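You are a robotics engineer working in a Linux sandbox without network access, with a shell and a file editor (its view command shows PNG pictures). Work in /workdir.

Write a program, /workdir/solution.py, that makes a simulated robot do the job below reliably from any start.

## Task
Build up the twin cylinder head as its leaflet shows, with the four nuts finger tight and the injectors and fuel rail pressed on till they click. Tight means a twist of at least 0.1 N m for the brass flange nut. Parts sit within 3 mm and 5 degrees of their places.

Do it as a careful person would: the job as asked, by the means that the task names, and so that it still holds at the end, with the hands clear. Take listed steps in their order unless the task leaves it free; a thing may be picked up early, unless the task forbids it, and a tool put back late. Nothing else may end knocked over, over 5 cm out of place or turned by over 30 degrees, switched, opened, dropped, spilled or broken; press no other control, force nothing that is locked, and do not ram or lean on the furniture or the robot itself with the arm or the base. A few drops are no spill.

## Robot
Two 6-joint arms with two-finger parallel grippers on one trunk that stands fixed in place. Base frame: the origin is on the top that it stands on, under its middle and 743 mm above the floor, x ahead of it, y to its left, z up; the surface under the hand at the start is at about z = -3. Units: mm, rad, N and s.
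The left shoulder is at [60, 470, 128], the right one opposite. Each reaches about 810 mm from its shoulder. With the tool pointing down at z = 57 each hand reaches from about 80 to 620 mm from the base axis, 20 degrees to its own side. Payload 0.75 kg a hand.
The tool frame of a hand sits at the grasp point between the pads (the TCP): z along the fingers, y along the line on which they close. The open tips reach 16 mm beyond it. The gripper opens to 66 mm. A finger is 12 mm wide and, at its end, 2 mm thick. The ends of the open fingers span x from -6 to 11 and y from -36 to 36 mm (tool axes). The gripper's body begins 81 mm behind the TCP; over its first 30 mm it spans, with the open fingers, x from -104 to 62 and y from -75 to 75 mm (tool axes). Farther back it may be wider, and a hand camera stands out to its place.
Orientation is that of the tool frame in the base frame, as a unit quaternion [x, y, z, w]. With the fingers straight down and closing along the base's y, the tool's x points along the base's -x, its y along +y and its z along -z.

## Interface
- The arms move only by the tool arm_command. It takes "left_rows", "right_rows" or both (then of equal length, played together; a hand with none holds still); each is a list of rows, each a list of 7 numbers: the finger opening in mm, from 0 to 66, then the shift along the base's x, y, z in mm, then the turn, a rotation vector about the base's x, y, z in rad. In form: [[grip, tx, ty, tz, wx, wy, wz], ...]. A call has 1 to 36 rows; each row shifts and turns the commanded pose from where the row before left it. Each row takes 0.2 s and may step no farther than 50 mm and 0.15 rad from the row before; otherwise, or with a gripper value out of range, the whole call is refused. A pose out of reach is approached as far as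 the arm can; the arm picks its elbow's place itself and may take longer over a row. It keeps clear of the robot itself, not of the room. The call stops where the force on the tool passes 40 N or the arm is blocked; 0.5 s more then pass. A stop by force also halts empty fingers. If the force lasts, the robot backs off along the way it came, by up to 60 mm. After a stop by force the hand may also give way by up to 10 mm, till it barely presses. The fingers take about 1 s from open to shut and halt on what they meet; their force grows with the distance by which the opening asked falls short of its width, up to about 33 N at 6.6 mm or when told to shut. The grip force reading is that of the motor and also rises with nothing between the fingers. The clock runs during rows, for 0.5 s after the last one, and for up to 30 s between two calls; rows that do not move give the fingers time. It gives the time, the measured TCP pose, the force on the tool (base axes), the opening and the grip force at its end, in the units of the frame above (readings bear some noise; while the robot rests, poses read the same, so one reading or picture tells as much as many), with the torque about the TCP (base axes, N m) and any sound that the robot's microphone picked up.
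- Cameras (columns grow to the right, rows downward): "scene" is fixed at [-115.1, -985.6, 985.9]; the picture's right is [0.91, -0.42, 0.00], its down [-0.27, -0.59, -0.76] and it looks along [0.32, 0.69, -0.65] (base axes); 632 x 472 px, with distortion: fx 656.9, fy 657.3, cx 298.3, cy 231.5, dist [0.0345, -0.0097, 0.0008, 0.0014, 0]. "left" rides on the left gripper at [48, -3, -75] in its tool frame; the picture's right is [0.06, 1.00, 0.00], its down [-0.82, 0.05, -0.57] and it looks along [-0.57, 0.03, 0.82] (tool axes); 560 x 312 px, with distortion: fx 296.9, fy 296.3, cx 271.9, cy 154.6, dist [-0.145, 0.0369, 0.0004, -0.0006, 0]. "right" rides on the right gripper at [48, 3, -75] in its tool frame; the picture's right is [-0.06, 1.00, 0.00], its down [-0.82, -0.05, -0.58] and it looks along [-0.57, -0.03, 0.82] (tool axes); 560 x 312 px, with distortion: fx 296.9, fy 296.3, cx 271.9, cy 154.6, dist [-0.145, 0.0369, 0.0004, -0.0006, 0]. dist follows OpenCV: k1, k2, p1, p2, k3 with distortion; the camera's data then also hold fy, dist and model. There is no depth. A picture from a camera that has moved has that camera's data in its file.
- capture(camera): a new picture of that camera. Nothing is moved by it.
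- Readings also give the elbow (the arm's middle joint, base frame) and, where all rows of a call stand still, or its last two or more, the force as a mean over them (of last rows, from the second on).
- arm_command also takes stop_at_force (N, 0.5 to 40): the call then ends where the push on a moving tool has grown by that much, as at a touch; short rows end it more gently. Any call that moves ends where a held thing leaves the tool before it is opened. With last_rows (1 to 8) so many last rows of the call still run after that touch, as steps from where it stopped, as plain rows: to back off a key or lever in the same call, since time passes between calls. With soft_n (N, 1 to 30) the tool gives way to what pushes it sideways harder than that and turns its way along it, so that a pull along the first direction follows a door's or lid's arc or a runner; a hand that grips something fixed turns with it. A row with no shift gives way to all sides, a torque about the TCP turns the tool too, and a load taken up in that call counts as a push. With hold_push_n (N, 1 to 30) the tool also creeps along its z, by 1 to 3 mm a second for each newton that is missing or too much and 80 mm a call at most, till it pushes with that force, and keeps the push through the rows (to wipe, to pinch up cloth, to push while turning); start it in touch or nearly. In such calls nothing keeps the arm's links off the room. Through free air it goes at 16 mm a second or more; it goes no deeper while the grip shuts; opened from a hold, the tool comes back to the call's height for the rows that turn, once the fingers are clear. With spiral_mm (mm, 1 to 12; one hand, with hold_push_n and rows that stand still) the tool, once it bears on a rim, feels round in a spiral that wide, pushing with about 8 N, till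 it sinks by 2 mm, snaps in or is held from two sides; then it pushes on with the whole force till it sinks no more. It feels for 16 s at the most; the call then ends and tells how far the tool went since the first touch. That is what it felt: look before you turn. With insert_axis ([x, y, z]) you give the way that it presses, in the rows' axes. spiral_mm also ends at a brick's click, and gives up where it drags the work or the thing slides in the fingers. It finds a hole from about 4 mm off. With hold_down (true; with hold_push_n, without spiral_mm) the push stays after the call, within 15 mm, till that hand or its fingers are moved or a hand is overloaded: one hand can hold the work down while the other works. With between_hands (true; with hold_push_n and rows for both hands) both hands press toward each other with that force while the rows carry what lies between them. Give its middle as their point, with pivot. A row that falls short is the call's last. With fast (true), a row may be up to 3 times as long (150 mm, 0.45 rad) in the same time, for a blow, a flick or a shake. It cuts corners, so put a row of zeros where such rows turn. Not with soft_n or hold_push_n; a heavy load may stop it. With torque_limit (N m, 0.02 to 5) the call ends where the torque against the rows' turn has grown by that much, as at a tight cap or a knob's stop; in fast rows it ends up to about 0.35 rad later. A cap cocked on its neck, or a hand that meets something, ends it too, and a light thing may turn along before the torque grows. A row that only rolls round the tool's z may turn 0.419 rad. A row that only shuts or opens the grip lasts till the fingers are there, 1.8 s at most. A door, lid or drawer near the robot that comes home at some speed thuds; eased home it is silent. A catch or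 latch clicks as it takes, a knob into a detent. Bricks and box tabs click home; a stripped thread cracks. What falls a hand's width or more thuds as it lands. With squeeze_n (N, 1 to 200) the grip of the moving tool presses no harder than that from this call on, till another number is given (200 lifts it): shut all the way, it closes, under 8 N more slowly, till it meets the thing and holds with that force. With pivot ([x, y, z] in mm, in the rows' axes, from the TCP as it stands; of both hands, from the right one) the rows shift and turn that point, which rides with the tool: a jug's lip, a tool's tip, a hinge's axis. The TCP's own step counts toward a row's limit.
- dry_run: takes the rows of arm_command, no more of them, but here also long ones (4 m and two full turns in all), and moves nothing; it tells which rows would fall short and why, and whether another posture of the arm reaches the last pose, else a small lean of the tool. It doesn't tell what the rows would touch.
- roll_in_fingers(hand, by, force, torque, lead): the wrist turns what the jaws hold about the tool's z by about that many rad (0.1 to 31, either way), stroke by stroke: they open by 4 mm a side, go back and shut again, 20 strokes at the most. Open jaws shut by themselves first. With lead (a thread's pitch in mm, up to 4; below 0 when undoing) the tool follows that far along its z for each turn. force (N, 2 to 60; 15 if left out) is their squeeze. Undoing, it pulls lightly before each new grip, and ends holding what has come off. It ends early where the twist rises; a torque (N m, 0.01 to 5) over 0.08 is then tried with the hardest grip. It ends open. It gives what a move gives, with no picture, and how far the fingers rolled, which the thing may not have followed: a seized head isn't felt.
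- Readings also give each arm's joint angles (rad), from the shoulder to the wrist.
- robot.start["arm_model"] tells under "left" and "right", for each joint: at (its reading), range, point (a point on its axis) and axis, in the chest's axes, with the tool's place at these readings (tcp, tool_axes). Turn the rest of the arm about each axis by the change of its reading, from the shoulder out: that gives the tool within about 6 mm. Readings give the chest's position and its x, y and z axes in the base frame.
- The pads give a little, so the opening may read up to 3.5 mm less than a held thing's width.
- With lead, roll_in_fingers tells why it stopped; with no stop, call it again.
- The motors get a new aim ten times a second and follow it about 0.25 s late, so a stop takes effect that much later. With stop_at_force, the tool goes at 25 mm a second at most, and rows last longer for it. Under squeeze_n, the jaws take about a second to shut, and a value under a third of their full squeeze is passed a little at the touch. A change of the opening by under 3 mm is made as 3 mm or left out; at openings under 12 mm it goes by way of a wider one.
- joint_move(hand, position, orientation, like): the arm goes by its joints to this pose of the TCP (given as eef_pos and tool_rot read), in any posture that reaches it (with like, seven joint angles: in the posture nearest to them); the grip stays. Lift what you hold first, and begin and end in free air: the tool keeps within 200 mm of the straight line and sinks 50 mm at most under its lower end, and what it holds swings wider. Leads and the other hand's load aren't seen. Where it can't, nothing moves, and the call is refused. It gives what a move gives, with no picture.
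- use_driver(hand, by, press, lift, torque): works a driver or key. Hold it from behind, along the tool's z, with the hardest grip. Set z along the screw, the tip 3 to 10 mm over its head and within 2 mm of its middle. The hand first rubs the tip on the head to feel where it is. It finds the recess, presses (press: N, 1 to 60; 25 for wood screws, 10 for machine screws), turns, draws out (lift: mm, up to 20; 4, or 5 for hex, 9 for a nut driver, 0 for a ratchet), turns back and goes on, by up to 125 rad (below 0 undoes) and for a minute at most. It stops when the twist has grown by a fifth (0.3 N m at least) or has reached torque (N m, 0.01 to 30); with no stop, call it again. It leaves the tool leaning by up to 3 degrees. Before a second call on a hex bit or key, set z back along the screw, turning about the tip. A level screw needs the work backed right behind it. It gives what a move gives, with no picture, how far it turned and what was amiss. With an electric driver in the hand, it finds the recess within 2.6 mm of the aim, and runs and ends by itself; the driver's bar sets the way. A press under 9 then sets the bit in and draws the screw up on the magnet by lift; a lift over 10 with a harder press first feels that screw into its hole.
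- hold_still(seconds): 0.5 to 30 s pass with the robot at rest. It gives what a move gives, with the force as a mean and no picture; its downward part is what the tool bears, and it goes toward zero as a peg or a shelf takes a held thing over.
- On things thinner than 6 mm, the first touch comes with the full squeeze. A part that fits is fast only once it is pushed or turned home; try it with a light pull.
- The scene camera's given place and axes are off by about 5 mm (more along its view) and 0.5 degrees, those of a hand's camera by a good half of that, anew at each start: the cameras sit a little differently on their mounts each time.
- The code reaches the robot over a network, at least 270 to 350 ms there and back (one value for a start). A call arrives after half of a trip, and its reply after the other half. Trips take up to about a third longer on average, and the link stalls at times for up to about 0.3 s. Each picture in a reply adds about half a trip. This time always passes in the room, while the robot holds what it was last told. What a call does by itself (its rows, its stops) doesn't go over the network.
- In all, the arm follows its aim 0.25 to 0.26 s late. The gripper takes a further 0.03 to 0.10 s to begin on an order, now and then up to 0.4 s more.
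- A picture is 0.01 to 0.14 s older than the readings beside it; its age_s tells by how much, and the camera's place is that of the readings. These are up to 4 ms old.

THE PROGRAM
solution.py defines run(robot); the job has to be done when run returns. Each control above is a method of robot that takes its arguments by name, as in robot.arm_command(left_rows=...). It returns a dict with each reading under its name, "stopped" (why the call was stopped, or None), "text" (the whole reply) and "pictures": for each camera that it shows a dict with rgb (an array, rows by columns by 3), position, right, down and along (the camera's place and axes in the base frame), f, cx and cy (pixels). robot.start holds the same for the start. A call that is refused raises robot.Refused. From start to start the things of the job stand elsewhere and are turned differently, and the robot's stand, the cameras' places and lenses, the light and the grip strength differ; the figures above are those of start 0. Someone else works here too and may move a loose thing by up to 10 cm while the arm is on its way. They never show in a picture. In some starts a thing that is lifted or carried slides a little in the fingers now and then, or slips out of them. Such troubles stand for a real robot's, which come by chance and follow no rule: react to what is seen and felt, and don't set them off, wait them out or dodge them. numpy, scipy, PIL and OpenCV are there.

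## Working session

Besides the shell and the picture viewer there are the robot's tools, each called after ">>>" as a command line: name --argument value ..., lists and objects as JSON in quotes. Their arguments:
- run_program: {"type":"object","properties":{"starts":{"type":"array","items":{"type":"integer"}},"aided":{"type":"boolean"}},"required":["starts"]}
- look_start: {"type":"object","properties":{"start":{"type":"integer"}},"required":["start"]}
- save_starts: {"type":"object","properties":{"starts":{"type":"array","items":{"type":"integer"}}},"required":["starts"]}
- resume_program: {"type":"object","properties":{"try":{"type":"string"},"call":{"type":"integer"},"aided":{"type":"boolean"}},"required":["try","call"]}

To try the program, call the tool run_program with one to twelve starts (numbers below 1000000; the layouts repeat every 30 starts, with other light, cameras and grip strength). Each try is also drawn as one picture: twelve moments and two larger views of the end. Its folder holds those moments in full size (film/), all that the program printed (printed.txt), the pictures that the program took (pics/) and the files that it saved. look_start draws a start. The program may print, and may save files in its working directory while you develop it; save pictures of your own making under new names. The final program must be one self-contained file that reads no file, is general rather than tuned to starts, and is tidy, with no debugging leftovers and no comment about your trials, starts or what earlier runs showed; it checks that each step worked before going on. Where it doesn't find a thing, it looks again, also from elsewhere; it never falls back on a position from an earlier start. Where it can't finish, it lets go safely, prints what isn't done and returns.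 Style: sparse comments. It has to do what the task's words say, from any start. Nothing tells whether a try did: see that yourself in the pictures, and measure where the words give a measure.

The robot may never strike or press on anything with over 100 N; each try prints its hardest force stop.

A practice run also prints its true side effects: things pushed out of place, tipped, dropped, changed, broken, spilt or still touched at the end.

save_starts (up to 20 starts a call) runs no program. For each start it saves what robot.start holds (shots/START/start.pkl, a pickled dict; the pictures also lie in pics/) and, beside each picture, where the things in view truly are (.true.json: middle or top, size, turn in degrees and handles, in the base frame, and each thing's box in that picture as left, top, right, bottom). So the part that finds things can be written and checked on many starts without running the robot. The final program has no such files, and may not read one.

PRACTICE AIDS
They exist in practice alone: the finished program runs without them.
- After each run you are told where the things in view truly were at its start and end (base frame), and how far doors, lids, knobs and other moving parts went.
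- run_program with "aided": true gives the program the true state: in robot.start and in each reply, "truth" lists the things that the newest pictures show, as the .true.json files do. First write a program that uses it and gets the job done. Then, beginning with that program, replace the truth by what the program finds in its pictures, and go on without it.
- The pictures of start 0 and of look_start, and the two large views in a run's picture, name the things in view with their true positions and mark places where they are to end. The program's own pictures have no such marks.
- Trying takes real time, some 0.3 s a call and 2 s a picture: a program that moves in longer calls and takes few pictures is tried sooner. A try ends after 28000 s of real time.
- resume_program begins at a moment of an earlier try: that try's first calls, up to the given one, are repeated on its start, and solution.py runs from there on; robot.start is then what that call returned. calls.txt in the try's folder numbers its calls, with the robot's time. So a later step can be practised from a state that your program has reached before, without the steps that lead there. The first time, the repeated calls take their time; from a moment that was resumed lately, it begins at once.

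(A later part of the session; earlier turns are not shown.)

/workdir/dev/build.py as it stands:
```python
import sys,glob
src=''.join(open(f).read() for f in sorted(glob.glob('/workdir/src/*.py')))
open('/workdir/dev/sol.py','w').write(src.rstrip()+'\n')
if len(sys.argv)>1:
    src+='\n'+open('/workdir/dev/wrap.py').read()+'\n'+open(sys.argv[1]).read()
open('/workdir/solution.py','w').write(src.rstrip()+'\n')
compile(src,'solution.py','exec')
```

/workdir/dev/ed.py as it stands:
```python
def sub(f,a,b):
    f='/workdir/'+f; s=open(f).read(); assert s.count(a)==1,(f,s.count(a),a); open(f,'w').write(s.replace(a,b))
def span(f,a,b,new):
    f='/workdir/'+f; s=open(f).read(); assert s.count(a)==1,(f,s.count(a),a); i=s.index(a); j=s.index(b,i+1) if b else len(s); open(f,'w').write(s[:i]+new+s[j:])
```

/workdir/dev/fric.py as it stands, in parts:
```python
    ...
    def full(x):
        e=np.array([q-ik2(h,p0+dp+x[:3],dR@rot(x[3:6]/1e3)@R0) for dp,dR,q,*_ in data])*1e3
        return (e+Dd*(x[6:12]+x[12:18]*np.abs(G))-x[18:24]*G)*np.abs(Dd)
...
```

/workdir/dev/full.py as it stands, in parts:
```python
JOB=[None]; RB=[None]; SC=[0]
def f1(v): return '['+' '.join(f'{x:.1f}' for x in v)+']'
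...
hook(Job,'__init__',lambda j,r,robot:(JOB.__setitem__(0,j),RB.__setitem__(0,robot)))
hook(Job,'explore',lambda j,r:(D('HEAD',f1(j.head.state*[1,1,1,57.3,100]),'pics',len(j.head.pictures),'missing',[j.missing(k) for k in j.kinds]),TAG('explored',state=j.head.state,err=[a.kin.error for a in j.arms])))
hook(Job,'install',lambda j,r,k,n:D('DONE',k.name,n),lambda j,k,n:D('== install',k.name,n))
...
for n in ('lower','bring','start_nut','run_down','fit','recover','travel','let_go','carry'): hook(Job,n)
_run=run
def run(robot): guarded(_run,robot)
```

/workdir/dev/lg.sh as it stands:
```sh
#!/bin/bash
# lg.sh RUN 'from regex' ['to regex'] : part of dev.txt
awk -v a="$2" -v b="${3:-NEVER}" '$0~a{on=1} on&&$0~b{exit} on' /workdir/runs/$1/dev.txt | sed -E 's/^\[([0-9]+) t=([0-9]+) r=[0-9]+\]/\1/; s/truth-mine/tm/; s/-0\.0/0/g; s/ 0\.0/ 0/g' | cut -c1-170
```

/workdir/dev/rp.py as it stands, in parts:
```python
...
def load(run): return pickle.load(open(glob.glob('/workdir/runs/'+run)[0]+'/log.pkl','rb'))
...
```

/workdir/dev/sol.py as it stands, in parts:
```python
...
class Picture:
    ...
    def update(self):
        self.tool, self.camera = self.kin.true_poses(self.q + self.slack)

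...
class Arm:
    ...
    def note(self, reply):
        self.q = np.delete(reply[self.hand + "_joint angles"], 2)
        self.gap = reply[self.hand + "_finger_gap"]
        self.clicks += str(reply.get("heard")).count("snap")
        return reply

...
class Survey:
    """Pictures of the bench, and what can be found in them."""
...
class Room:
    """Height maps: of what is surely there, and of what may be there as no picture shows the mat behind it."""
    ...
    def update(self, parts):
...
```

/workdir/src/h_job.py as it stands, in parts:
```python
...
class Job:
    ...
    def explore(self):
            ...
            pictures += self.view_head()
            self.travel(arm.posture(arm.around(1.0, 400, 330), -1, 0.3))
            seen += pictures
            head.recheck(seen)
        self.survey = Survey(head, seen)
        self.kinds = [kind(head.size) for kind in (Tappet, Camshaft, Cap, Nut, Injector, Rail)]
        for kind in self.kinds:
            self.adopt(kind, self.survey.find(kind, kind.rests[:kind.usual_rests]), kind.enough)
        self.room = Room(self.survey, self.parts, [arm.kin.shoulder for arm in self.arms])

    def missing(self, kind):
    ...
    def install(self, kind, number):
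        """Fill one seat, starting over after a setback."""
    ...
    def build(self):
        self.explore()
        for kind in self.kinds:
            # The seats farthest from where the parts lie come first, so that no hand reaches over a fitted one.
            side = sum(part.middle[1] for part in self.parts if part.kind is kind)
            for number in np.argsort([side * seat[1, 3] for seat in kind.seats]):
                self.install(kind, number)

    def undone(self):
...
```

```bash
cd /workdir && cat runs/020_start12/dev.txt | cut -c1-170 | sed -n 1,130p
```

```text
[98 t=192 r=190] HEAD [343.1 2.2 77.0 -0.8 102.3] pics 35 missing [0, 0, 0, 0, 0, 0]
[98 t=192 r=190] == install tappet 0
[98 t=192 r=191] plan right cost 2 grip 4 from [129.5 143.9 7.6] SEAT
[100 t=224 r=206]  spot 0.80 [-0.1 0.5 -0.4] z -0.5 truth-mine [1.7 -0.4 0.8] tilt 0 yaw -149.0
[102 t=227 r=207]  spot 0.33 [0.1 -0.3 -0.1] z -0.6 truth-mine [1.5 -0.1 0.9] tilt 0 yaw -149.0
[106 t=231 r=210]  feel 0.38 alt 0.33 gap -1.0 [-0.0 -0.0 -0.6][0.0 -0.0 0.0] at [-211.2 135.7 -81.3] truth-mine [2.2 -0.0 1.2] tilt 0 yaw -149.0
[110 t=245 r=223]  feel 0.70 alt 0.72 gap -1.0 [-0.2 -0.1 -0.7][-0.1 -0.1 -0.0] at [-0.1 -59.9 25.1] truth-mine [-2.3 -6.1 1.2] tilt 1 yaw 28.0
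[116 t=253 r=229]  feel 0.65 alt 0.69 gap -1.0 [-0.2 -0.1 -0.5][-0.2 -0.1 -0.0] at [-0.0 -59.4 -3.3] truth-mine [-2.3 -6.4 1.3] tilt 0 yaw 28.0
[118 t=255 r=232]  feel 0.73 alt 0.73 gap -1.0 [-0.3 -0.2 -0.3][-0.2 0.0 -0.1] at [-0.2 -58.7 -8.8] truth-mine [-2.2 -6.1 0.9] tilt 1 yaw 28.0
[122 t=260 r=236]  misfit 0.60 [0.7 0.1 -1.3] [-0.1 0.4 -0.1] truth-mine [-3.1 -6.0 1.6] tilt 0 yaw 28.0
[122 t=260 r=236] DONE tappet 0
[122 t=260 r=236] == install tappet 1
[122 t=260 r=236] plan left cost 1 grip 2 from [312.7 316.3 7.6] SEAT
[125 t=269 r=241]  spot 0.84 [0.3 -0.3 -0.7] z -0.8 truth-mine [6.0 -4.1 1.1] tilt 0 yaw -44.0
[127 t=272 r=243]  spot 0.78 [-0.3 0.3 -0.5] z -1.3 truth-mine [6.3 -4.4 1.6] tilt 0 yaw -44.0
[131 t=276 r=246]  feel 0.56 alt 0.78 gap -1.3 [-1.2 0.2 0.2][0.3 -0.1 0.0] at [-33.6 306.4 -81.5] truth-mine [6.1 -4.2 1.4] tilt 0 yaw -45.0
[134 t=285 r=255]  feel 0.63 alt 0.67 gap -1.3 [-1.4 0.2 0.1][0.3 -0.1 0.0] at [0.6 -21.5 23.1] truth-mine [-1.4 -6.2 1.3] tilt 0 yaw -50.0
[141 t=294 r=264]  feel 0.61 alt 0.66 gap -1.3 [-1.6 0.2 0.3][0.4 -0.1 0.0] at [0.0 -20.5 -9.8] truth-mine [-0.9 -6.2 0.9] tilt 0 yaw -49.0
[145 t=299 r=268]  misfit 0.80 [0.2 0.2 -2.0] [-0.7 0.4 0.0] truth-mine [-1.1 -6.1 2.3] tilt 0 yaw -51.0
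[145 t=299 r=268] DONE tappet 1
[145 t=299 r=268] == install tappet 2
[145 t=299 r=268] plan left cost 0 grip 1 from [240.0 348.3 7.6] SEAT
[147 t=305 r=272]  spot 0.71 [0.3 -0.8 -0.5] z -0.5 truth-mine [5.6 -1.4 0.9] tilt 0 yaw 11.0
[149 t=307 r=274]  spot 0.64 [0.3 -0.1 -0.2] z -0.7 truth-mine [5.3 -1.3 1.0] tilt 0 yaw 11.0
[152 t=311 r=276]  feel 0.48 alt 0.64 gap -1.3 [-0.6 0.2 0.4][0.3 0.6 -0.0] at [-105.0 335.6 -80.9] truth-mine [5.6 -2.1 0.7] tilt 0 yaw 11.0
[156 t=323 r=288]  feel 0.23 alt 0.24 gap -1.3 [-0.7 0.2 0.5][0.4 0.9 -0.0] at [0.9 19.3 23.7] truth-mine [0.7 -4.9 0.7] tilt 1 yaw -129.0
[159 t=327 r=293]  feel 0.30 alt 0.32 gap -1.3 [-0.8 0.2 0.6][0.5 1.0 -0.0] at [-0.5 20.4 -3.0] truth-mine [1.1 -5.2 1.0] tilt 2 yaw -129.0
[161 t=330 r=296]  feel 0.30 alt 0.33 gap -1.3 [-0.8 0.2 0.6][0.5 1.0 -0.0] at [-0.5 21.4 -7.6] truth-mine [1.0 -5.2 0.7] tilt 2 yaw -129.0
[165 t=336 r=300]  misfit 0.62 [-0.2 -0.0 0.3] [-0.0 -0.4 0.0] truth-mine [-0.1 -5.7 0.1] tilt 0 yaw -125.0
[165 t=336 r=300] DONE tappet 2
[165 t=336 r=300] == install tappet 3
[165 t=336 r=300] plan right cost 3 grip 5 from [477.3 -18.7 7.6] SEAT
[168 t=346 r=306]  spot 0.49 [0.5 0.9 0.0] z -0.0 truth-mine [-1.8 -9.3 0.3] tilt 0 yaw 12.0
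[170 t=349 r=308]  spot 0.43 [0.1 0.4 -0.0] z -0.1 truth-mine [-1.9 -9.7 0.4] tilt 0 yaw 12.0
[174 t=354 r=311]  feel 0.37 alt 0.43 gap -1.0 [-0.5 0.3 0.5][0.7 -1.0 -0.1] at [132.5 -16.9 -80.6] truth-mine [-1.2 -10.0 0.4] tilt 0 yaw 12.0
[177 t=360 r=319]  feel 0.48 alt 0.55 gap -1.0 [-0.5 0.4 0.3][1.1 -1.3 -0.2] at [-0.6 59.2 26.9] truth-mine [-0.2 -6.8 0.5] tilt 1 yaw 5.0
[181 t=366 r=325]  feel 0.49 alt 0.40 gap -1.0 [-0.4 0.4 0.2][1.0 -1.6 -0.2] at [0.9 60.3 -4.6] truth-mine [0.1 -6.8 0.6] tilt 2 yaw 6.0
[183 t=368 r=327]  feel 0.48 alt 0.50 gap -1.0 [-0.2 0.2 0.1][0.5 -1.8 -0.1] at [1.0 60.6 -10.0] truth-mine [-0.1 -6.9 0.2] tilt 2 yaw 5.0
[187 t=374 r=331]  misfit 0.48 [0.0 0.3 1.1] [0.9 0.6 0.0] truth-mine [-0.1 -5.5 -0.8] tilt 0 yaw 4.0
[187 t=374 r=331] DONE tappet 3
[187 t=374 r=331] == install camshaft 0
[187 t=374 r=331] plan left cost 2 grip 9 from [527.0 342.9 17.6] SEAT
[190 t=384 r=337]  spot 0.50 [0.5 0.4 0.5] z 0.8 truth-mine [6.5 -1.3 -0.1] tilt 9 yaw -87.0
[192 t=386 r=339]  spot 0.49 [0.1 -0.2 0.5] z 1.2 truth-mine [6.4 -1.1 -0.6] tilt 9 yaw -87.0
[197 t=392 r=343]  feel 0.37 alt 0.49 gap 0.7 [-0.6 0.0 0.8][-0.0 0.2 0.1] at [177.3 323.2 -58.3] truth-mine [7.0 -1.3 -0.3] tilt 10 yaw -87.0
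[200 t=401 r=353]  feel 0.36 alt 0.37 gap 0.7 [-0.6 0.0 0.9][-0.1 0.2 0.1] at [3.4 1.9 74.3] truth-mine [0.3 2.1 -0.1] tilt 1 yaw -91.0
[206 t=409 r=362]  feel 0.34 alt 0.37 gap 0.7 [-0.6 0.1 1.0][-0.3 0.2 0.1] at [1.1 -0.5 37.2] truth-mine [-0.3 2.5 -0.2] tilt 1 yaw -92.0
[208 t=412 r=365]  feel 0.33 alt 0.36 gap 0.7 [-0.7 0.1 1.1][-0.5 0.4 0.0] at [1.0 -0.4 30.9] truth-mine [-0.3 2.4 -0.7] tilt 1 yaw -92.0
[210 t=414 r=368]  feel 0.35 alt 0.38 gap 0.7 [-0.8 0.1 1.1][-0.6 0.6 0.1] at [0.4 -1.1 28.8] truth-mine [0.3 2.1 -0.5] tilt 1 yaw -92.0
[214 t=420 r=372]  misfit 0.39 [-0.2 -0.4 -1.4] [-0.3 0.1 0.1] truth-mine [-0.0 1.4 0.1] tilt 19 yaw -92.0
[214 t=420 r=372] DONE camshaft 0
[214 t=420 r=372] == install cap 1
[214 t=420 r=373] plan right cost 8 grip 20 from [264.3 -276.3 4.2] stage [150.0 -50.0 -5.4]
[217 t=429 r=379]  spot 0.94 [0.7 -0.0 -0.4] z -0.4 truth-mine [-7.0 -4.7 0.2] tilt 0 yaw 126.0
[219 t=431 r=380]  spot 0.93 [0.1 0.1 -0.2] z -0.6 truth-mine [-7.1 -4.8 0.4] tilt 0 yaw 126.0
[226 t=439 r=385]  feel 0.78 alt 0.93 gap -0.9 [0.8 0.0 -0.3][0.1 -0.3 -0.1] at [-72.7 -272.8 -81.1] truth-mine [-7.0 -5.0 0.4] tilt 0 yaw 126.0
[229 t=446 r=393]  feel 0.75 alt 0.75 gap -0.9 [0.7 0.2 -0.2][0.3 -0.5 0.0] at [-188.8 -53.8 -55.6] truth-mine [-3.1 -1.8 0.3] tilt 0 yaw 89.0
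[234 t=456 r=401] plan left cost 0 grip 20 from [150.0 -50.0 4.2] SEAT
[237 t=466 r=406]  spot 0.92 [-0.4 -0.0 -0.6] z -0.6 truth-mine [-2.6 -1.0 0.4] tilt 0 yaw 89.0
[239 t=468 r=408]  spot 0.88 [0.5 0.3 -0.8] z -1.4 truth-mine [-3.1 -1.2 1.1] tilt 0 yaw 89.0
[245 t=475 r=413]  feel 0.73 alt 0.88 gap -0.9 [0.8 0.1 -0.5][0.1 -0.5 -0.1] at [-188.3 -53.1 -81.4] truth-mine [-2.7 -1.4 0.7] tilt 0 yaw 89.0
[248 t=482 r=420]  feel 0.71 alt 0.74 gap -0.9 [1.2 0.2 -0.8][0.4 -0.8 0.2] at [-2.1 92.2 80.2] truth-mine [0.8 -5.7 1.4] tilt 1 yaw 88.0
[256 t=492 r=429]  feel 0.77 alt 0.70 gap -0.9 [1.3 0.2 -1.0][0.4 -0.9 0.3] at [0.0 93.6 48.1] truth-mine [1.6 -5.0 0.2] tilt 1 yaw 88.0
[258 t=494 r=432]  feel 0.72 alt 0.74 gap -0.9 [1.3 0.2 -1.1][0.3 -0.8 0.2] at [0.1 93.7 41.4] truth-mine [1.5 -5.1 0.1] tilt 0 yaw 88.0
[262 t=500 r=435]  misfit 0.65 [-0.0 -0.3 -0.6] [0.5 -0.1 -1.2] truth-mine [1.6 -5.0 -0.4] tilt 0 yaw 87.0
[262 t=500 r=435] DONE cap 1
[262 t=500 r=435] == install cap 0
[262 t=500 r=436] plan right cost 2 grip 22 from [468.4 -130.6 4.2] SEAT
[265 t=508 r=440]  spot 0.84 [0.1 -0.1 -0.4] z -0.3 truth-mine [-3.5 -8.4 0.2] tilt 0 yaw 168.0
[267 t=511 r=442]  spot 0.60 [-0.1 0.0 0.1] z -0.2 truth-mine [-3.4 -8.4 0.0] tilt 0 yaw 168.0
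[273 t=518 r=447]  feel 0.36 alt 0.60 gap -0.9 [0.4 0.2 -2.1][0.2 -0.4 0.1] at [122.9 -128.3 -81.5] truth-mine [-3.2 -8.3 0.9] tilt 0 yaw 167.0
[276 t=527 r=456]  feel 0.80 alt 0.80 gap -0.9 [-0.0 0.1 -2.2][0.1 -0.3 0.2] at [0.6 -96.1 80.2] truth-mine [-3.4 -5.9 1.3] tilt 1 yaw -93.0
[284 t=536 r=466]  feel 0.79 alt 0.81 gap -0.9 [-0.1 0.2 -2.3][0.1 -0.5 0.2] at [0.2 -94.8 49.4] truth-mine [-2.9 -5.2 0.9] tilt 1 yaw -92.0
[286 t=539 r=470]  feel 0.83 alt 0.84 gap -0.9 [-0.0 0.2 -2.4][0.2 -0.6 0.1] at [0.3 -94.6 43.7] truth-mine [-3.0 -5.4 0.7] tilt 1 yaw -92.0
[288 t=541 r=473]  feel 0.80 alt 0.79 gap -0.9 [0.0 0.2 -2.5][0.2 -0.7 -0.0] at [0.4 -94.6 39.6] truth-mine [-3.2 -5.4 0.9] tilt 1 yaw -92.0
[292 t=547 r=478]  misfit 0.58 [0.1 0.0 0.6] [0.0 0.0 -0.8] truth-mine [-1.9 -6.0 -1.6] tilt 0 yaw -91.0
[292 t=547 r=478] DONE cap 0
[292 t=547 r=478] == install nut 3
[292 t=547 r=478] plan left cost 0 grip 0 from [174.3 25.1 1.1] SEAT
[295 t=556 r=483]  spot 0.78 [0.2 0.1 -0.2] z -0.2 truth-mine [-1.5 -2.2 0.1] tilt 0 yaw 61.0
[297 t=558 r=485]  spot 0.80 [0.1 0.1 -0.0] z -0.3 truth-mine [-1.6 -2.3 0.2] tilt 0 yaw 61.0
[303 t=565 r=490]  feel 0.74 alt 0.80 gap -0.4 [-1.4 0.1 -0.7][0.1 0.2 -0.0] at [-164.4 21.2 -80.8] truth-mine [-1.2 -2.1 0.2] tilt 0 yaw 66.0
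[306 t=574 r=498]  feel 0.61 alt 0.61 gap -0.4 [-1.4 0.1 -0.8][0.1 0.3 -0.0] at [23.0 94.0 81.7] truth-mine [1.1 -6.0 0.9] tilt 0 yaw 159.0
[310 t=582 r=507]   twist q6 -2.62 [23.6 93.8 73.5] gap 12.6  [139.0]
[311 t=584 r=509]   press [0.0 0.0 5.0] [23.8 93.9 73.5] gap 12.6
[312 t=586 r=511]   press [0.0 0.0 5.0] [23.8 93.9 73.5] gap 12.6
[316 t=592 r=515]  sight 0.65 [0.2 -0.2 7.9] yaw 40 truth-mine [1.7 -5.9 -0.9] tilt 0 yaw -141.0
[322 t=601 r=522]   twist q6 -2.60 [23.5 94.2 72.9] gap 12.6  [138.0]
[325 t=606 r=526]  sight 0.64 [0.0 -0.4 7.6] yaw 40 truth-mine [1.9 -5.6 -1.7] tilt 0 yaw -80.0
[328 t=613 r=531]   twist q6 -2.60 [23.5 94.0 75.8] gap 12.6  [137.0]
[331 t=617 r=535]  sight 0.67 [-0.0 -0.4 6.2] yaw 41 truth-mine [2.0 -5.7 -1.2] tilt 0 yaw -19.0
[338 t=628 r=543]   twist q6 -2.60 [22.9 94.7 73.2] gap 12.6  [136.0]
[341 t=633 r=547]  sight 0.72 [0.1 -0.4 5.4] yaw 40 truth-mine [1.8 -5.6 -1.5] tilt 0 yaw 40.0
[344 t=639 r=553]   twist q6 -2.60 [22.1 94.4 70.9] gap 12.6  [135.0]
[347 t=644 r=556]  sight 0.67 [0.2 -0.5 3.9] yaw 40 truth-mine [1.7 -5.6 -0.9] tilt 0 yaw 100.0
[354 t=655 r=564]   twist q6 -2.60 [24.1 93.9 72.6] gap 12.6  [134.0]
[357 t=660 r=567]  sight 0.65 [0.1 -0.7 3.6] yaw 40 truth-mine [1.8 -5.4 -1.7] tilt 0 yaw 160.0
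[362 t=668 r=575]   twist q6 -2.61 [23.7 94.0 72.3] gap 12.6  [133.0]
[365 t=673 r=579]  sight 0.63 [0.0 -0.1 1.9] yaw 41 truth-mine [1.9 -5.9 -0.9] tilt 0 yaw -140.0
[370 t=682 r=587]   twist q6 -2.60 [23.1 94.4 67.4] gap 12.6  [132.0]
[373 t=686 r=591]  sight 0.64 [0.1 -0.1 -0.0] yaw 39 truth-mine [1.9 -5.9 0.0] tilt 0 yaw -80.0
[378 t=693 r=597]   twist q6 1.61 [18.5 89.9 66.8] gap 11.8 STOP [132.0]
[382 t=697 r=601]  sight 0.64 [0.0 0.0 0.0] yaw 56 truth-mine [1.9 -6.1 -0.0] tilt 0 yaw -130.0
[388 t=708 r=609]   twist q6 1.72 [24.6 96.2 68.6] gap 12.6 STOP [132.0]
[392 t=713 r=614]  misfit 0.63 [0.1 0.5 -0.1] [0.1 0.6 0.0] truth-mine [1.8 -6.6 0.1] tilt 0 yaw -131.0
[392 t=713 r=614] DONE nut 3
[392 t=713 r=614] == install nut 2
[392 t=713 r=614] plan right cost 8 grip 0 from [339.3 -332.5 1.1] stage [150.0 -50.0 -5.4]
[395 t=723 r=621]  spot 0.69 [-1.0 -0.3 -0.1] z -0.0 truth-mine [-7.3 -6.3 -0.1] tilt 0 yaw 148.0
[395 t=723 r=621] plan right cost 8 grip 0 from [338.3 -332.7 1.1] stage [150.0 -50.0 -5.4]
[397 t=726 r=623]  spot 0.40 [0.1 -0.1 -0.0] z -0.1 truth-mine [-7.4 -6.1 -0.1] tilt 0 yaw 148.0
[399 t=728 r=625]  spot 0.62 [-0.2 -0.2 0.1] z -0.0 truth-mine [-7.2 -5.9 -0.1] tilt 0 yaw 148.0
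[404 t=734 r=629]  feel 0.64 alt 0.62 gap -0.4 [0.1 -0.0 0.3][-0.0 -0.2 -0.0] at [-1.4 -327.7 -80.4] truth-mine [-7.2 -5.9 -0.2] tilt 0 yaw 147.0
[407 t=743 r=640]  feel 0.80 alt 0.82 gap -0.4 [0.1 -0.0 0.2][0.0 0.0 -0.0] at [-189.2 -54.2 -56.4] truth-mine [-2.8 -1.3 0.2] tilt 1 yaw -122.0
[412 t=752 r=647] plan left cost 0 grip 0 from [150.0 -50.0 1.1] SEAT
[415 t=762 r=653]  spot 0.79 [0.5 0.1 -0.1] z -0.1 truth-mine [-2.5 -1.1 0.0] tilt 0 yaw -122.0
[417 t=764 r=655]  spot 0.87 [-0.1 0.3 -0.1] z -0.3 truth-mine [-2.5 -1.5 0.2] tilt 0 yaw -122.0
[423 t=771 r=660]  feel 0.78 alt 0.87 gap -0.4 [0.3 -0.1 -0.0][0.0 0.1 -0.0] at [-187.5 -53.8 -80.7] truth-mine [-2.5 -1.8 0.1] tilt 0 yaw -121.0
[426 t=779 r=668]  feel 0.64 alt 0.65 gap -0.4 [0.4 -0.3 -0.0][-0.1 0.2 -0.0] at [-24.2 92.8 78.0] truth-mine [1.3 -5.5 0.7] tilt 0 yaw -27.0
[433 t=791 r=681]   twist q6 -2.62 [-23.9 94.5 73.4] gap 12.6  [139.0]
[434 t=793 r=684]   press [0.0 0.0 5.0] [-23.9 94.6 74.2] gap 12.6
[435 t=794 r=686]   press [0.0 0.0 5.0] [-24.0 94.5 74.3] gap 12.6
[439 t=800 r=691]  sight 0.65 [-0.0 -0.4 8.0] yaw 39 truth-mine [1.3 -4.4 -1.0] tilt 0 yaw 34.0
[445 t=810 r=699]   twist q6 -2.60 [-23.1 94.0 73.6] gap 12.6  [138.0]
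[448 t=815 r=703]  sight 0.61 [0.1 0.0 6.1] yaw 38 truth-mine [1.1 -4.7 -0.2] tilt 0 yaw 94.0
[452 t=822 r=710]   twist q6 -2.60 [-24.0 94.5 71.3] gap 12.6  [137.0]
[455 t=827 r=714]  sight 0.64 [0.1 -0.0 5.8] yaw 38 truth-mine [1.1 -4.7 -0.8] tilt 0 yaw 155.0
[459 t=835 r=721]   twist q6 -2.62 [-22.5 94.2 72.9] gap 12.6  [136.0]
[462 t=840 r=724]  sight 0.59 [0.1 0.4 4.0] yaw 38 truth-mine [1.2 -5.1 -0.1] tilt 0 yaw -146.0
[467 t=848 r=732]   twist q6 -2.61 [-23.5 94.5 69.9] gap 12.6  [135.0]
```

```bash
cd /workdir && cat > dev/wrap.py <<'EOF'
import pickle, time, traceback, sys, os, io, glob
np.set_printoptions(precision=2,suppress=True,linewidth=200)
_dev=open('dev.txt','w')
LOG=[]; TRUTH={}; T0=time.time(); NOW=[0]; JOB=[None]; RB=[None]; CK={}; WORLD=[None]
def D(*a):
    print(f'[{len(LOG)-1} t={NOW[0]:.0f} r={time.time()-T0:.0f}]',*[round(float(x),2) if isinstance(x,(float,np.floating)) else x for x in a],file=_dev,flush=True)
def TAG(tag,**k): LOG[-1][3].update(tag=tag,**k)
def freeze(obj,shared):
    ids={id(v):k for k,v in shared.items()}
    class P(pickle.Pickler):
        def persistent_id(s,o):
            if isinstance(o,type) and globals().get(o.__name__) is o: return 'c'+o.__name__
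            return ids.get(id(o))
    b=io.BytesIO(); P(b).dump(obj); return b.getvalue()
def thaw(data,shared):
    class U(pickle.Unpickler):
        def persistent_load(s,k): return shared[k] if k in shared else globals()[k[1:]]
    return U(io.BytesIO(data)).load()
def snapshot(j):
    return dict(world=WORLD[0],arms=[{k:np.copy(v) if isinstance(v,np.ndarray) else v for k,v in a.__dict__.items() if k not in('robot','kin','last')} for a in j.arms],arm=j.arms.index(j.arm),
        rest=freeze({k:v for k,v in j.__dict__.items() if k not in('robot','arms','arm','head','kinds','survey','room')},shared_of(j)))
def shared_of(j): return {**{f'k{i}':k for i,k in enumerate(j.kinds)},**{f'a{i}':a for i,a in enumerate(j.arms)}}
def key(r): return np.r_[r['left_joint angles'],r['right_joint angles']]
def restore(robot):
    """The job as it was after the call that robot.start comes from, or None at a true start."""
    if robot.start.get('t',0)<1: return None
    best=[]
    for f in sorted(glob.glob('/workdir/runs/*/ckpt.pkl')):
        for n,c in pickle.load(open(f,'rb')).items(): best.append((abs(c['t']-robot.start['t'])*.01+np.abs(c['key']-key(robot.start)).sum(),len(best),f,n,c))
        best=[min(best)] if best else []
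    d,_,f,n,c=best[0]; LOG[:0]=[None]*n; D('RESUMED',f,n,d)
    j=Job.__new__(Job); j.robot=robot; w=thaw(open(c['world'],'rb').read(),{}); WORLD[0]=c['world']
    j.head=w['head']; j.arms=[Arm.__new__(Arm) for _ in range(2)]
    for a,s,k in zip(j.arms,c['arms'],w['kins']): a.__dict__.update(s); a.robot=robot; a.kin=k; clicks=a.clicks; a.note(robot.start); a.clicks=clicks
    j.arm=j.arms[c['arm']]; j.survey=Survey(j.head,w['pictures']); j.kinds=[k(j.head.size) for k in (Tappet,Camshaft,Cap,Nut,Injector,Rail)]
    j.parts=thaw(w['parts'],shared_of(j)); j.phantoms=[]; JOB[0]=j; RB[0]=robot; j.room=None
    j.map_room()
    j.__dict__.update(thaw(c['rest'],shared_of(j)))
    return j
class Proxy:
    def __init__(s,robot):
        s._r=robot; s.start=robot.start; s.Refused=robot.Refused; s.truth=robot.start.get('truth'); s.reply=robot.start
        LOG.append(('start',{},s.pack(robot.start),{}))
    def pack(s,r):
        r=dict(r); r['pictures']={c:{**p,'rgb':cv2.imencode('.png',p['rgb'][...,::-1])[1]} for c,p in r.get('pictures',{}).items()}; return r
    def __getattr__(s,n):
        def f(**k):
            if WORLD[0] and 'left_joint angles' in s.reply: CK[len(LOG)-1]=dict(snapshot(JOB[0]),t=s.reply['t'],key=key(s.reply))
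            r=s.reply=getattr(s._r,n)(**k)
            LOG.append((n,k,s.pack(r),{})); NOW[0]=r.get('t',NOW[0]); s.truth=r.get('truth')
            ex={a:b for a,b in r.items() if not a.startswith(('left_','right_','chest','left joints','right joints','stopped in')) and a not in('t','text','truth','pictures','taken','stops so far') and b is not None}
            if ex and 'torque grew' not in str(ex): D('  !',str(ex).replace('; the commanded pose is now the measured one','')[:190])
            return r
        return f
def keep_world(j):
    os.makedirs('/workdir/cache/w',exist_ok=True); WORLD[0]=f'/workdir/cache/w/{int(time.time())}_{os.getpid()}.pkl'
    open(WORLD[0],'wb').write(freeze(dict(head=j.head,kins=[a.kin for a in j.arms],pictures=j.survey.pictures,parts=freeze(j.parts,shared_of(j))),{})); D('world',WORLD[0])
def guarded(fn,robot):
    try: fn(Proxy(robot))
    except Exception: D(traceback.format_exc()); print(traceback.format_exc()[-400:])
    D('end cpu',time.process_time())
    pickle.dump(LOG,open('log.pkl','wb')); pickle.dump(CK,open('ckpt.pkl','wb'))
EOF
python3 - <<'EOF'
import sys; sys.path.insert(0,'dev')
from ed import *
sub('dev/full.py','JOB=[None]; RB=[None]; SC=[0]','SC=[0]')
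sub('dev/full.py',"TAG('explored',state=j.head.state,err=[a.kin.error for a in j.arms])))","TAG('explored',state=j.head.state,err=[a.kin.error for a in j.arms]),keep_world(j)))")
span('dev/full.py','_run=run',None,'''_run=run
def resumed(robot):
    j=restore(robot)
    if j is None: return _run(robot)
    if 'experiment' in globals(): return experiment(j)
    j.explore=lambda: None; globals()['Job']=lambda robot: j; _run(robot)
def run(robot): guarded(resumed,robot)
''')
sub('src/h_job.py','''        self.room = Room(self.survey, self.parts, [arm.kin.shoulder for arm in self.arms])
''','''        self.map_room()

    def map_room(self):
        self.room = Room(self.survey, self.parts, [arm.kin.shoulder for arm in self.arms])
''')
sub('src/h_job.py','''                self.install(kind, number)
''','''                if not any(part.kind is kind and part.seat == number for part in self.parts):
                    self.install(kind, number)
''')
sub('dev/build.py',"open(sys.argv[1]).read()","'\\n'.join(open(a).read() for a in sys.argv[1:])")
EOF
python3 dev/build.py dev/full.py; df -h /workdir | tail -1; du -sh runs cache
bash dev/lg.sh 020_start12 'install fuel' | head -90
```

```text
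/dev/vda        252G  3.8G   78G   5% /
2.1G	runs
284K	cache
869 == install fuel rail 0
869 plan right cost 6 grip 63 from [413.3 -193.8 5.8] SEAT
871  spot 0.73 [-0.3 0.2 0.2] z 0.2 tm [-4.0 -8.4 -1.0] tilt 97 yaw 75.0
873  spot 0.66 [0.5 -0.2 0.4] z 0.5 tm [-4.6 -8.3 -1.4] tilt 97 yaw 75.0
878  feel 0.57 alt 0.66 gap -0.1 [0 0.5 -0.3][0.5 0.3 0.1] at [77.7 -191.8 -70.2] tm [-4.1 -8.3 -1.0] tilt 97 yaw 75.0
883  feel 0.53 alt 0.61 gap -0.1 [0.2 -0.1 -0.4][0.4 0.2 -0.3] at [-75.5 0.5 61.3] tm [-1.9 -3.7 0.4] tilt 1 yaw 88.0
891  feel 0.60 alt 0.68 gap -0.1 [0.4 -0.2 -0.4][0.2 0.3 -0.3] at [-75.0 0.5 32.1] tm [-1.4 -3.8 0.3] tilt 1 yaw 88.0
893  feel 0.59 alt 0.66 gap -0.1 [0.5 -0.1 -0.5][0.2 0.2 -0.3] at [-75.1 0.8 31.8] tm [-1.4 -4.0 -0.4] tilt 2 yaw 88.0
895  feel 0.68 alt 0.68 gap -0.1 [1.6 0 -0.9][0.5 -2.5 -0.8] at [-75.6 1.6 32.1] tm [-1.0 -3.8 0.2] tilt 2 yaw 88.0
897  feel 0.66 alt 0.66 gap -0.1 [1.7 -0.1 -1.0][0.5 -2.5 -0.8] at [-75.9 1.1 38.5] tm [-1.4 -4.3 0.7] tilt 0 yaw 88.0
902  feel 0.67 alt 0.64 gap -0.1 [1.7 0 -1.1][0.5 -2.5 -0.8] at [-74.2 0 34.2] tm [-1.2 -4.2 0.1] tilt 1 yaw 90.0
904  feel 0.67 alt 0.65 gap -0.1 [1.7 0 -1.1][0.5 -2.6 -0.9] at [-74.3 0.1 34.1] tm [-1.1 -4.4 0.2] tilt 1 yaw 91.0
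906  feel 0.65 alt 0.64 gap -0.1 [1.7 0 -1.1][0.4 -2.6 -1.0] at [-74.8 -0.4 38.7] tm [-0.6 -3.7 0.5] tilt 0 yaw 91.0
909  feel 0.66 alt 0.66 gap -0.1 [1.7 0 -1.1][0.4 -2.6 -0.9] at [-73.6 0.3 35.0] tm [-0.9 -4.5 0.4] tilt 1 yaw 91.0
911  feel 0.66 alt 0.65 gap -0.1 [1.8 0.1 -1.0][0.6 -2.5 -1.2] at [-73.4 1.0 34.5] tm [-1.1 -4.3 -0.2] tilt 0 yaw 90.0
913  feel 0.63 alt 0.67 gap -0.1 [1.7 0 -1.2][0.6 -2.7 -1.4] at [-73.7 -0.6 40.1] tm [-0.6 -3.5 0.1] tilt 1 yaw 91.0
918  feel 0.67 alt 0.66 gap -0.1 [1.8 0 -1.2][0.5 -2.9 -1.3] at [-75.0 1.6 33.6] tm [-0.5 -3.9 -0.2] tilt 0 yaw 91.0
920  feel 0.66 alt 0.65 gap -0.1 [1.8 0.1 -1.3][0.8 -2.9 -1.5] at [-75.4 1.9 33.5] tm [-0.1 -4.2 -0.1] tilt 0 yaw 90.0
922  feel 0.62 alt 0.63 gap -0.1 [1.9 0.1 -1.3][0.7 -2.9 -1.5] at [-75.7 1.0 36.3] tm [-0.7 -4.2 0] tilt 1 yaw 90.0
926  feel 0.65 alt 0.68 gap -0.1 [1.9 0 -1.4][0.6 -3.1 -1.4] at [-76.0 0.8 33.1] tm [-0.4 -4.1 0.3] tilt 1 yaw 90.0
928  feel 0.68 alt 0.72 gap -0.1 [2.0 0 -1.5][0.4 -3.2 -1.3] at [-76.0 0.4 32.9] tm [-0.4 -3.8 -0.5] tilt 1 yaw 90.0
930  feel 0.67 alt 0.65 gap -0.1 [1.9 -0.1 -1.5][0.1 -3.3 -1.2] at [-75.9 -0.7 41.9] tm [-0.5 -3.6 0.2] tilt 1 yaw 90.0
936  feel 0.69 alt 0.71 gap -0.1 [2.0 0 -1.5][0.1 -3.3 -1.3] at [-74.8 0.1 33.5] tm [-0.6 -4.3 -0.2] tilt 1 yaw 90.0
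938  feel 0.70 alt 0.72 gap -0.1 [2.0 0 -1.5][0.1 -3.3 -1.3] at [-75.1 0.1 33.3] tm [-0.4 -4.3 0] tilt 0 yaw 91.0
940  feel 0.62 alt 0.61 gap -0.1 [1.9 -0.1 -1.6][0 -3.2 -1.3] at [-74.5 -1.4 37.1] tm [-0.9 -3.8 0.1] tilt 1 yaw 90.0
940 SETBACK in lower : it wouldn't go into its place
950 plan right cost 9 grip 43 from [413.3 -193.8 5.8] SEAT
952  spot 0.70 [0.1 -0.2 0.5] z 0.5 tm [-4.5 -8.0 -1.3] tilt 97 yaw 73.0
954  spot 0.62 [0.5 0 0] z 0.5 tm [-5.0 -8.0 -1.4] tilt 97 yaw 73.0
959  feel 0.60 alt 0.62 gap -0.1 [-0.8 0 0.1][0.0 0 -0.2] at [77.5 -192.0 -69.4] tm [-3.9 -8.3 -0.7] tilt 90 yaw 73.0
964  feel 0.60 alt 0.60 gap -0.1 [3.9 -0.4 -2.1][0 -1.1 -0.4] at [-80.6 4.5 59.2] tm [2.3 -5.8 0.5] tilt 7 yaw 89.0
971  feel 0.49 alt 0.56 gap -0.1 [4.1 -0.3 -2.0][0.5 -1.1 -1.0] at [-75.5 1.4 35.4] tm [2.0 -6.7 0.9] tilt 7 yaw 89.0
973  feel 0.54 alt 0.50 gap -0.1 [4.4 -0.3 -2.1][0.5 -1.1 -1.2] at [-75.5 1.7 35.1] tm [2.0 -6.9 1.2] tilt 8 yaw 90.0
975  feel 0.48 alt 0.51 gap -0.1 [4.4 -0.4 -2.2][0.3 -1.2 -1.2] at [-75.8 0.1 37.0] tm [2.4 -7.2 1.2] tilt 7 yaw 90.0
980  feel 0.51 alt 0.56 gap -0.1 [4.6 -0.4 -2.2][0.2 -1.3 -1.2] at [-75.2 0.9 35.9] tm [2.7 -7.2 0.4] tilt 7 yaw 90.0
982  feel 0.48 alt 0.50 gap -0.1 [4.7 -0.4 -2.3][0.1 -1.4 -1.2] at [-75.3 1.0 36.0] tm [2.8 -7.3 0.3] tilt 7 yaw 90.0
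984  feel 0.51 alt 0.51 gap -0.1 [-0.7 -0.8 -1.2][-0.6 1.6 -1.2] at [-72.4 -2.6 38.5] tm [-1.1 -3.5 0.7] tilt 7 yaw 90.0
991  feel 0.63 alt 0.63 gap -0.1 [4.0 -0.5 -2.4][-0.2 -1.7 -1.5] at [-77.9 3.3 32.8] tm [2.6 -5.8 0.5] tilt 5 yaw 87.0
993  feel 0.58 alt 0.61 gap -0.1 [4.0 -0.4 -2.5][-0.1 -1.8 -1.5] at [-78.2 3.8 32.9] tm [1.8 -6.2 0.4] tilt 6 yaw 87.0
995  feel 0.61 alt 0.61 gap -0.1 [4.1 -0.4 -2.5][-0.1 -1.9 -1.5] at [-78.3 3.8 32.9] tm [2.0 -6.3 0.5] tilt 6 yaw 87.0
997  feel 0.61 alt 0.54 gap -0.1 [4.1 -0.4 -2.5][-0.1 -1.9 -1.6] at [-78.6 3.9 37.6] tm [2.3 -6.3 0.7] tilt 6 yaw 87.0
1003  feel 0.58 alt 0.56 gap -0.1 [4.1 -0.5 -2.6][-0.3 -2.0 -1.5] at [-73.1 1.6 36.2] tm [2.6 -6.0 0.1] tilt 6 yaw 90.0
1005  feel 0.51 alt 0.56 gap -0.1 [4.2 -0.4 -2.7][-0.3 -2.1 -1.6] at [-73.4 1.7 36.2] tm [2.9 -6.1 0.1] tilt 6 yaw 90.0
1007  feel 0.54 alt 0.54 gap -0.1 [4.1 -0.4 -2.7][-0.4 -2.0 -1.6] at [-73.4 1.2 40.8] tm [2.0 -6.5 0.4] tilt 6 yaw 90.0
1011  feel 0.54 alt 0.53 gap -0.1 [4.2 -0.4 -2.7][-0.5 -2.0 -1.6] at [-75.2 0.3 35.9] tm [2.8 -6.6 0.4] tilt 6 yaw 90.0
1013  feel 0.51 alt 0.57 gap -0.1 [4.3 -0.4 -2.8][-0.6 -2.1 -1.6] at [-75.6 0.8 35.9] tm [2.2 -6.1 0.4] tilt 6 yaw 90.0
1015  feel 0.54 alt 0.55 gap -0.1 [4.3 -0.4 -2.8][-0.7 -2.1 -1.6] at [-75.0 -0.1 40.2] tm [2.6 -6.1 1.0] tilt 6 yaw 90.0
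1023  feel 0.54 alt 0.52 gap -0.1 [4.4 -0.4 -2.8][-0.7 -2.2 -1.7] at [-74.7 -0.2 35.8] tm [3.2 -6.0 0.5] tilt 6 yaw 91.0
1025  feel 0.51 alt 0.49 gap -0.1 [4.3 -0.4 -2.8][-0.8 -2.2 -1.7] at [-74.7 -0.2 35.6] tm [2.2 -6.0 0.7] tilt 6 yaw 91.0
1027  feel 0.56 alt 0.54 gap -0.1 [4.3 -0.5 -2.7][-0.7 -2.1 -1.8] at [-73.7 -0.7 37.7] tm [2.2 -6.5 0.5] tilt 5 yaw 91.0
1027 SETBACK in lower : it wouldn't go into its place
1037 plan right cost 9 grip 63 from [413.3 -193.8 5.8] SEAT
1039  spot 0.70 [-0.6 -2.6 0] z 0 tm [-3.7 -8.6 -0.8] tilt 97 yaw 72.0
1041  spot 0.68 [0.7 -0.8 0.6] z 0.6 tm [-4.4 -7.7 -1.4] tilt 97 yaw 72.0
1046  feel 0.63 alt 0.68 gap -0.1 [1.5 0.4 -1.0][0.2 0.4 0.2] at [77.0 -195.3 -69.8] tm [-4.3 -7.9 -1.4] tilt 97 yaw 72.0
1051  feel 0.56 alt 0.64 gap -0.1 [1.8 -0.2 -1.2][0.0 0.3 -0.1] at [-74.0 1.3 59.6] tm [-1.5 -3.4 0.2] tilt 1 yaw 88.0
1055  feel 0.61 alt 0.65 gap -0.1 [2.0 -0.1 -1.1][0.1 0.3 -0.2] at [-74.6 0.9 32.3] tm [-1.8 -4.2 0.1] tilt 1 yaw 88.0
1057  feel 0.57 alt 0.64 gap -0.1 [2.0 -0.2 -1.2][0.0 0.2 -0.3] at [-74.7 1.2 31.7] tm [-1.8 -4.5 -0.3] tilt 1 yaw 88.0
1059  feel 0.57 alt 0.60 gap -0.1 [1.9 -0.2 -1.2][0.2 0.2 -0.6] at [-74.6 1.0 32.0] tm [-0.9 -3.2 0.4] tilt 1 yaw 88.0
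1061  feel 0.60 alt 0.63 gap -0.1 [1.8 -0.3 -1.5][0.2 0 -0.7] at [-75.3 0.9 39.1] tm [-1.1 -3.1 0.1] tilt 0 yaw 88.0
1065  feel 0.60 alt 0.64 gap -0.1 [1.9 -0.2 -1.4][0.2 0.1 -0.8] at [-74.6 0.4 31.8] tm [-0.8 -3.7 -0.4] tilt 0 yaw 88.0
1067  feel 0.75 alt 0.75 gap -0.1 [3.4 -0.1 -0.8][0.3 -3.5 -1.0] at [-74.1 1.7 27.8] tm [-1.4 -4.9 -0.3] tilt 0 yaw 88.0
1069  feel 0.70 alt 0.70 gap -0.1 [3.4 -0.1 -0.8][0.2 -3.4 -1.0] at [-74.0 1.3 27.6] tm [-1.5 -4.5 -0.1] tilt 0 yaw 88.0
1071  feel 0.74 alt 0.75 gap -0.1 [3.4 -0.2 -0.9][0.1 -3.4 -1.1] at [-74.1 1.3 25.1] tm [-1.3 -4.5 -0.5] tilt 0 yaw 88.0
1075  misfit 0.56 [0.1 0 2.1] [-0.8 0 -0.8] tm [-0.5 -4.1 0] tilt 0 yaw 88.0
1080   press [0 0 -10.0] [-78.1 -39.7 48.4] gap 0
1081   press [0 0 -17.0] [-77.8 -39.8 48.2] gap 0
1082   press [0 0 -24.0] [-78.2 -40.3 48.4] gap 0
1083   ! {'stopped': 'stopped in row 3 (right hand): the force on the tool passed its limit at 42 N (the readings are from after the stop)'}
1083   press [0 0 -30.0] [-76.9 -40.8 49.9] gap 0.4
1093   press [0 0 -10.0] [-77.9 39.4 46.9] gap 0
1094   press [0 0 -17.0] [-77.8 40.0 46.9] gap 0
1095   press [0 0 -24.0] [-78.1 40.1 47.0] gap 0
1096   ! {'stopped': 'stopped in row 4 (left hand): the force on the tool passed its limit at 41 N (the readings are from after the stop)'}
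1096   press [0 0 -30.0] [-78.0 40.0 47.8] gap 0
1100  misfit 0.53 [0.3 -0.2 1.4] [0.6 0.2 0.1] tm [-0.6 -3.1 0.7] tilt 0 yaw 88.0
1100 DONE fuel rail 0
1101 end cpu 70.51
```

```bash
cd /workdir && grep -n "install" runs/020_start1/dev.txt | head; awk '/DONE tappet/{c++} c==3' runs/020_start1/dev.txt | sed -E 's/^\[([0-9]+) t=([0-9]+) r=[0-9]+\]/\1/; s/truth-mine/tm/; s/-0\.0/0/g; s/ 0\.0/ 0/g' | cut -c1-150 | head -40
```

```text
2:[82 t=155 r=163] == install tappet 0
12:[109 t=230 r=213] == install tappet 1
21:[129 t=261 r=239] == install tappet 2
37:[163 t=316 r=283] == install tappet 3
75:[278 t=493 r=448] == install camshaft 0
222:[679 t=1087 r=1113] SETBACK in install : camshaft: it doesn't sit right
163 DONE tappet 2
163 == install tappet 3
163 plan left cost 1 grip 0 from [418.8 479.4 2.8] SEAT
165  spot 0.62 [-0.6 -0.8 -0.8] z -0.8 tm [-4.2 5.4 1.1] tilt 0 yaw -172.0
167  spot 0.64 [0.1 -0.6 -0.7] z -1.6 tm [-4.3 6.0 1.8] tilt 0 yaw -172.0
171  feel 0.42 alt 0.64 gap -0.9 [1.0 0.1 -1.6][0.0 -0.2 0] at [35.5 469.0 -82.1] tm [-4.2 6.1 1.7] tilt 0 yaw -172.0
175  feel 0.55 alt 0.58 gap -0.9 [1.5 0 -1.8][-0.3 -0.8 0] at [2.4 59.8 29.0] tm [-2.0 0.8 1.2] tilt 1 yaw -5.0
183  feel 0.57 alt 0.64 gap -0.9 [1.6 0 -2.0][-0.6 -1.2 0] at [0.6 57.4 -1.7] tm [-1.9 0.6 0.8] tilt 1 yaw -5.0
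185  feel 0.60 alt 0.62 gap -0.9 [1.6 0 -2.1][-0.8 -1.5 0] at [0.5 57.5 -1.6] tm [-1.8 0.5 0.7] tilt 1 yaw -5.0
187  feel 0.63 alt 0.65 gap -0.9 [1.7 -0.1 -2.2][-1.0 -1.7 0] at [0.3 57.6 -1.3] tm [-1.8 0.5 0.5] tilt 2 yaw -5.0
189  feel 0.59 alt 0.63 gap -0.9 [1.6 -0.1 -2.2][-1.2 -1.7 0] at [-0.9 58.5 5.9] tm [-0.9 0.6 0.8] tilt 1 yaw -5.0
193  feel 0.61 alt 0.64 gap -0.9 [1.7 -0.1 -2.2][-1.3 -1.8 0] at [0.2 59.7 -2.6] tm [-1.8 0.5 0.6] tilt 2 yaw -5.0
195  feel 0.59 alt 0.62 gap -0.9 [1.0 0.1 -2.1][-0.9 -1.4 0] at [0.0 60.9 -3.8] tm [-1.7 0.2 1.8] tilt 5 yaw -5.0
197  feel 0.56 alt 0.57 gap -0.9 [0.9 0.1 -2.0][-0.7 -1.2 0] at [-0.1 61.0 -4.2] tm [-1.6 0 1.2] tilt 5 yaw -5.0
199  feel 0.59 alt 0.59 gap -0.9 [0.9 0.1 -2.0][-0.6 -1.0 0] at [-0.8 59.8 1.3] tm [-0.9 0.1 2.0] tilt 5 yaw -5.0
207  feel 0.62 alt 0.67 gap -0.9 [0.8 0.1 -2.0][-0.5 -0.9 0] at [1.8 59.6 -2.3] tm [-1.2 -0.3 1.4] tilt 4 yaw -5.0
209  feel 0.57 alt 0.63 gap -0.9 [0.8 0.1 -2.0][-0.4 -0.9 0] at [1.8 59.2 -2.5] tm [-1.2 -0.1 1.6] tilt 5 yaw -5.0
211  feel 0.58 alt 0.65 gap -0.9 [0.8 0.2 -2.0][-0.3 -0.9 0] at [1.7 59.1 -2.4] tm [-0.9 0 1.5] tilt 5 yaw -5.0
213  feel 0.59 alt 0.63 gap -0.9 [0.8 0.2 -2.0][-0.2 -0.8 0] at [-0.1 60.7 1.8] tm [-1.7 -0.5 1.5] tilt 4 yaw -5.0
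221  feel 0.61 alt 0.68 gap -0.9 [0.8 0.2 -2.0][-0.1 -0.7 0] at [-0.3 59.3 -2.8] tm [-1.3 -0.4 1.8] tilt 4 yaw -5.0
223  feel 0.66 alt 0.66 gap -0.9 [1.2 0.3 -3.6][0.4 2.7 0] at [0.4 56.6 -0.9] tm [-1.5 1.5 0.1] tilt 5 yaw -5.0
225  feel 0.66 alt 0.66 gap -0.9 [1.2 0.3 -3.6][0.5 2.7 0] at [0.4 56.6 -1.0] tm [-1.5 1.4 0.2] tilt 5 yaw -5.0
227  feel 0.65 alt 0.66 gap -0.9 [1.2 0.3 -3.6][0.6 3.0 0] at [-1.4 58.5 10.8] tm [-1.2 1.5 0.2] tilt 4 yaw -5.0
235  feel 0.54 alt 0.62 gap -0.9 [0.2 0.4 -3.2][0.8 4.0 0] at [0.1 60.1 -2.8] tm [-1.7 0.8 -0.1] tilt 4 yaw -5.0
237  feel 0.56 alt 0.56 gap -0.9 [0.0 0.3 -3.0][0.7 4.5 0] at [-0.1 60.3 -3.3] tm [-1.6 0.5 0.3] tilt 4 yaw -5.0
239  feel 0.58 alt 0.58 gap -0.9 [-0.1 0.3 -2.9][0.6 4.7 0] at [-0.2 60.5 -3.5] tm [-1.5 0.3 0.5] tilt 4 yaw -5.0
241  feel 0.58 alt 0.65 gap -0.9 [-0.1 0.3 -2.9][0.5 4.8 0] at [-1.5 58.6 4.7] tm [-1.2 0.9 0.8] tilt 4 yaw -4.0
245  feel 0.60 alt 0.64 gap -0.9 [-0.2 0.3 -2.9][0.6 5.0 0] at [0.4 57.3 -1.0] tm [-1.7 0.6 0.2] tilt 3 yaw -5.0
247  feel 0.61 alt 0.65 gap -0.9 [-0.2 0.3 -2.9][0.7 5.1 0] at [0.4 57.2 -1.0] tm [-1.7 0.6 0.2] tilt 3 yaw -5.0
249  feel 0.60 alt 0.62 gap -0.9 [-0.2 0.4 -2.9][0.7 5.1 0] at [-0.7 58.3 5.7] tm [-1.8 0.6 0.9] tilt 3 yaw -5.0
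249 SETBACK in lower : it wouldn't go into its place
258 plan left cost 1 grip 1 from [418.8 479.4 2.8] SEAT
260  spot 0.60 [0.2 0.2 -0.8] z -0.8 tm [-4.0 5.3 1.1] tilt 0 yaw -171.0
262  spot 0.66 [0.0 -0.6 -0.6] z -1.5 tm [-4.0 5.9 1.7] tilt 0 yaw -171.0
266  feel 0.48 alt 0.66 gap -0.9 [0.2 0.1 0.9][0.2 -0.1 0] at [36.3 470.0 -82.0] tm [-4.1 6.2 1.7] tilt 0 yaw -171.0
269  feel 0.45 alt 0.45 gap -0.9 [1.1 0.3 0.8][0.4 -6.8 0] at [2.1 58.1 27.2] tm [-0.6 4.7 1.9] tilt 1 yaw 176.0
274  feel 0.49 alt 0.50 gap -0.9 [1.2 0.3 0.9][0.4 -6.6 0] at [-0.2 55.8 -5.9] tm [-1.0 4.9 1.8] tilt 6 yaw 176.0
278  misfit 0.33 [-0.2 0.8 0.1] [-0.9 -0.4 0.1] tm [-1.4 0.1 9.1] tilt 14 yaw 175.0
```

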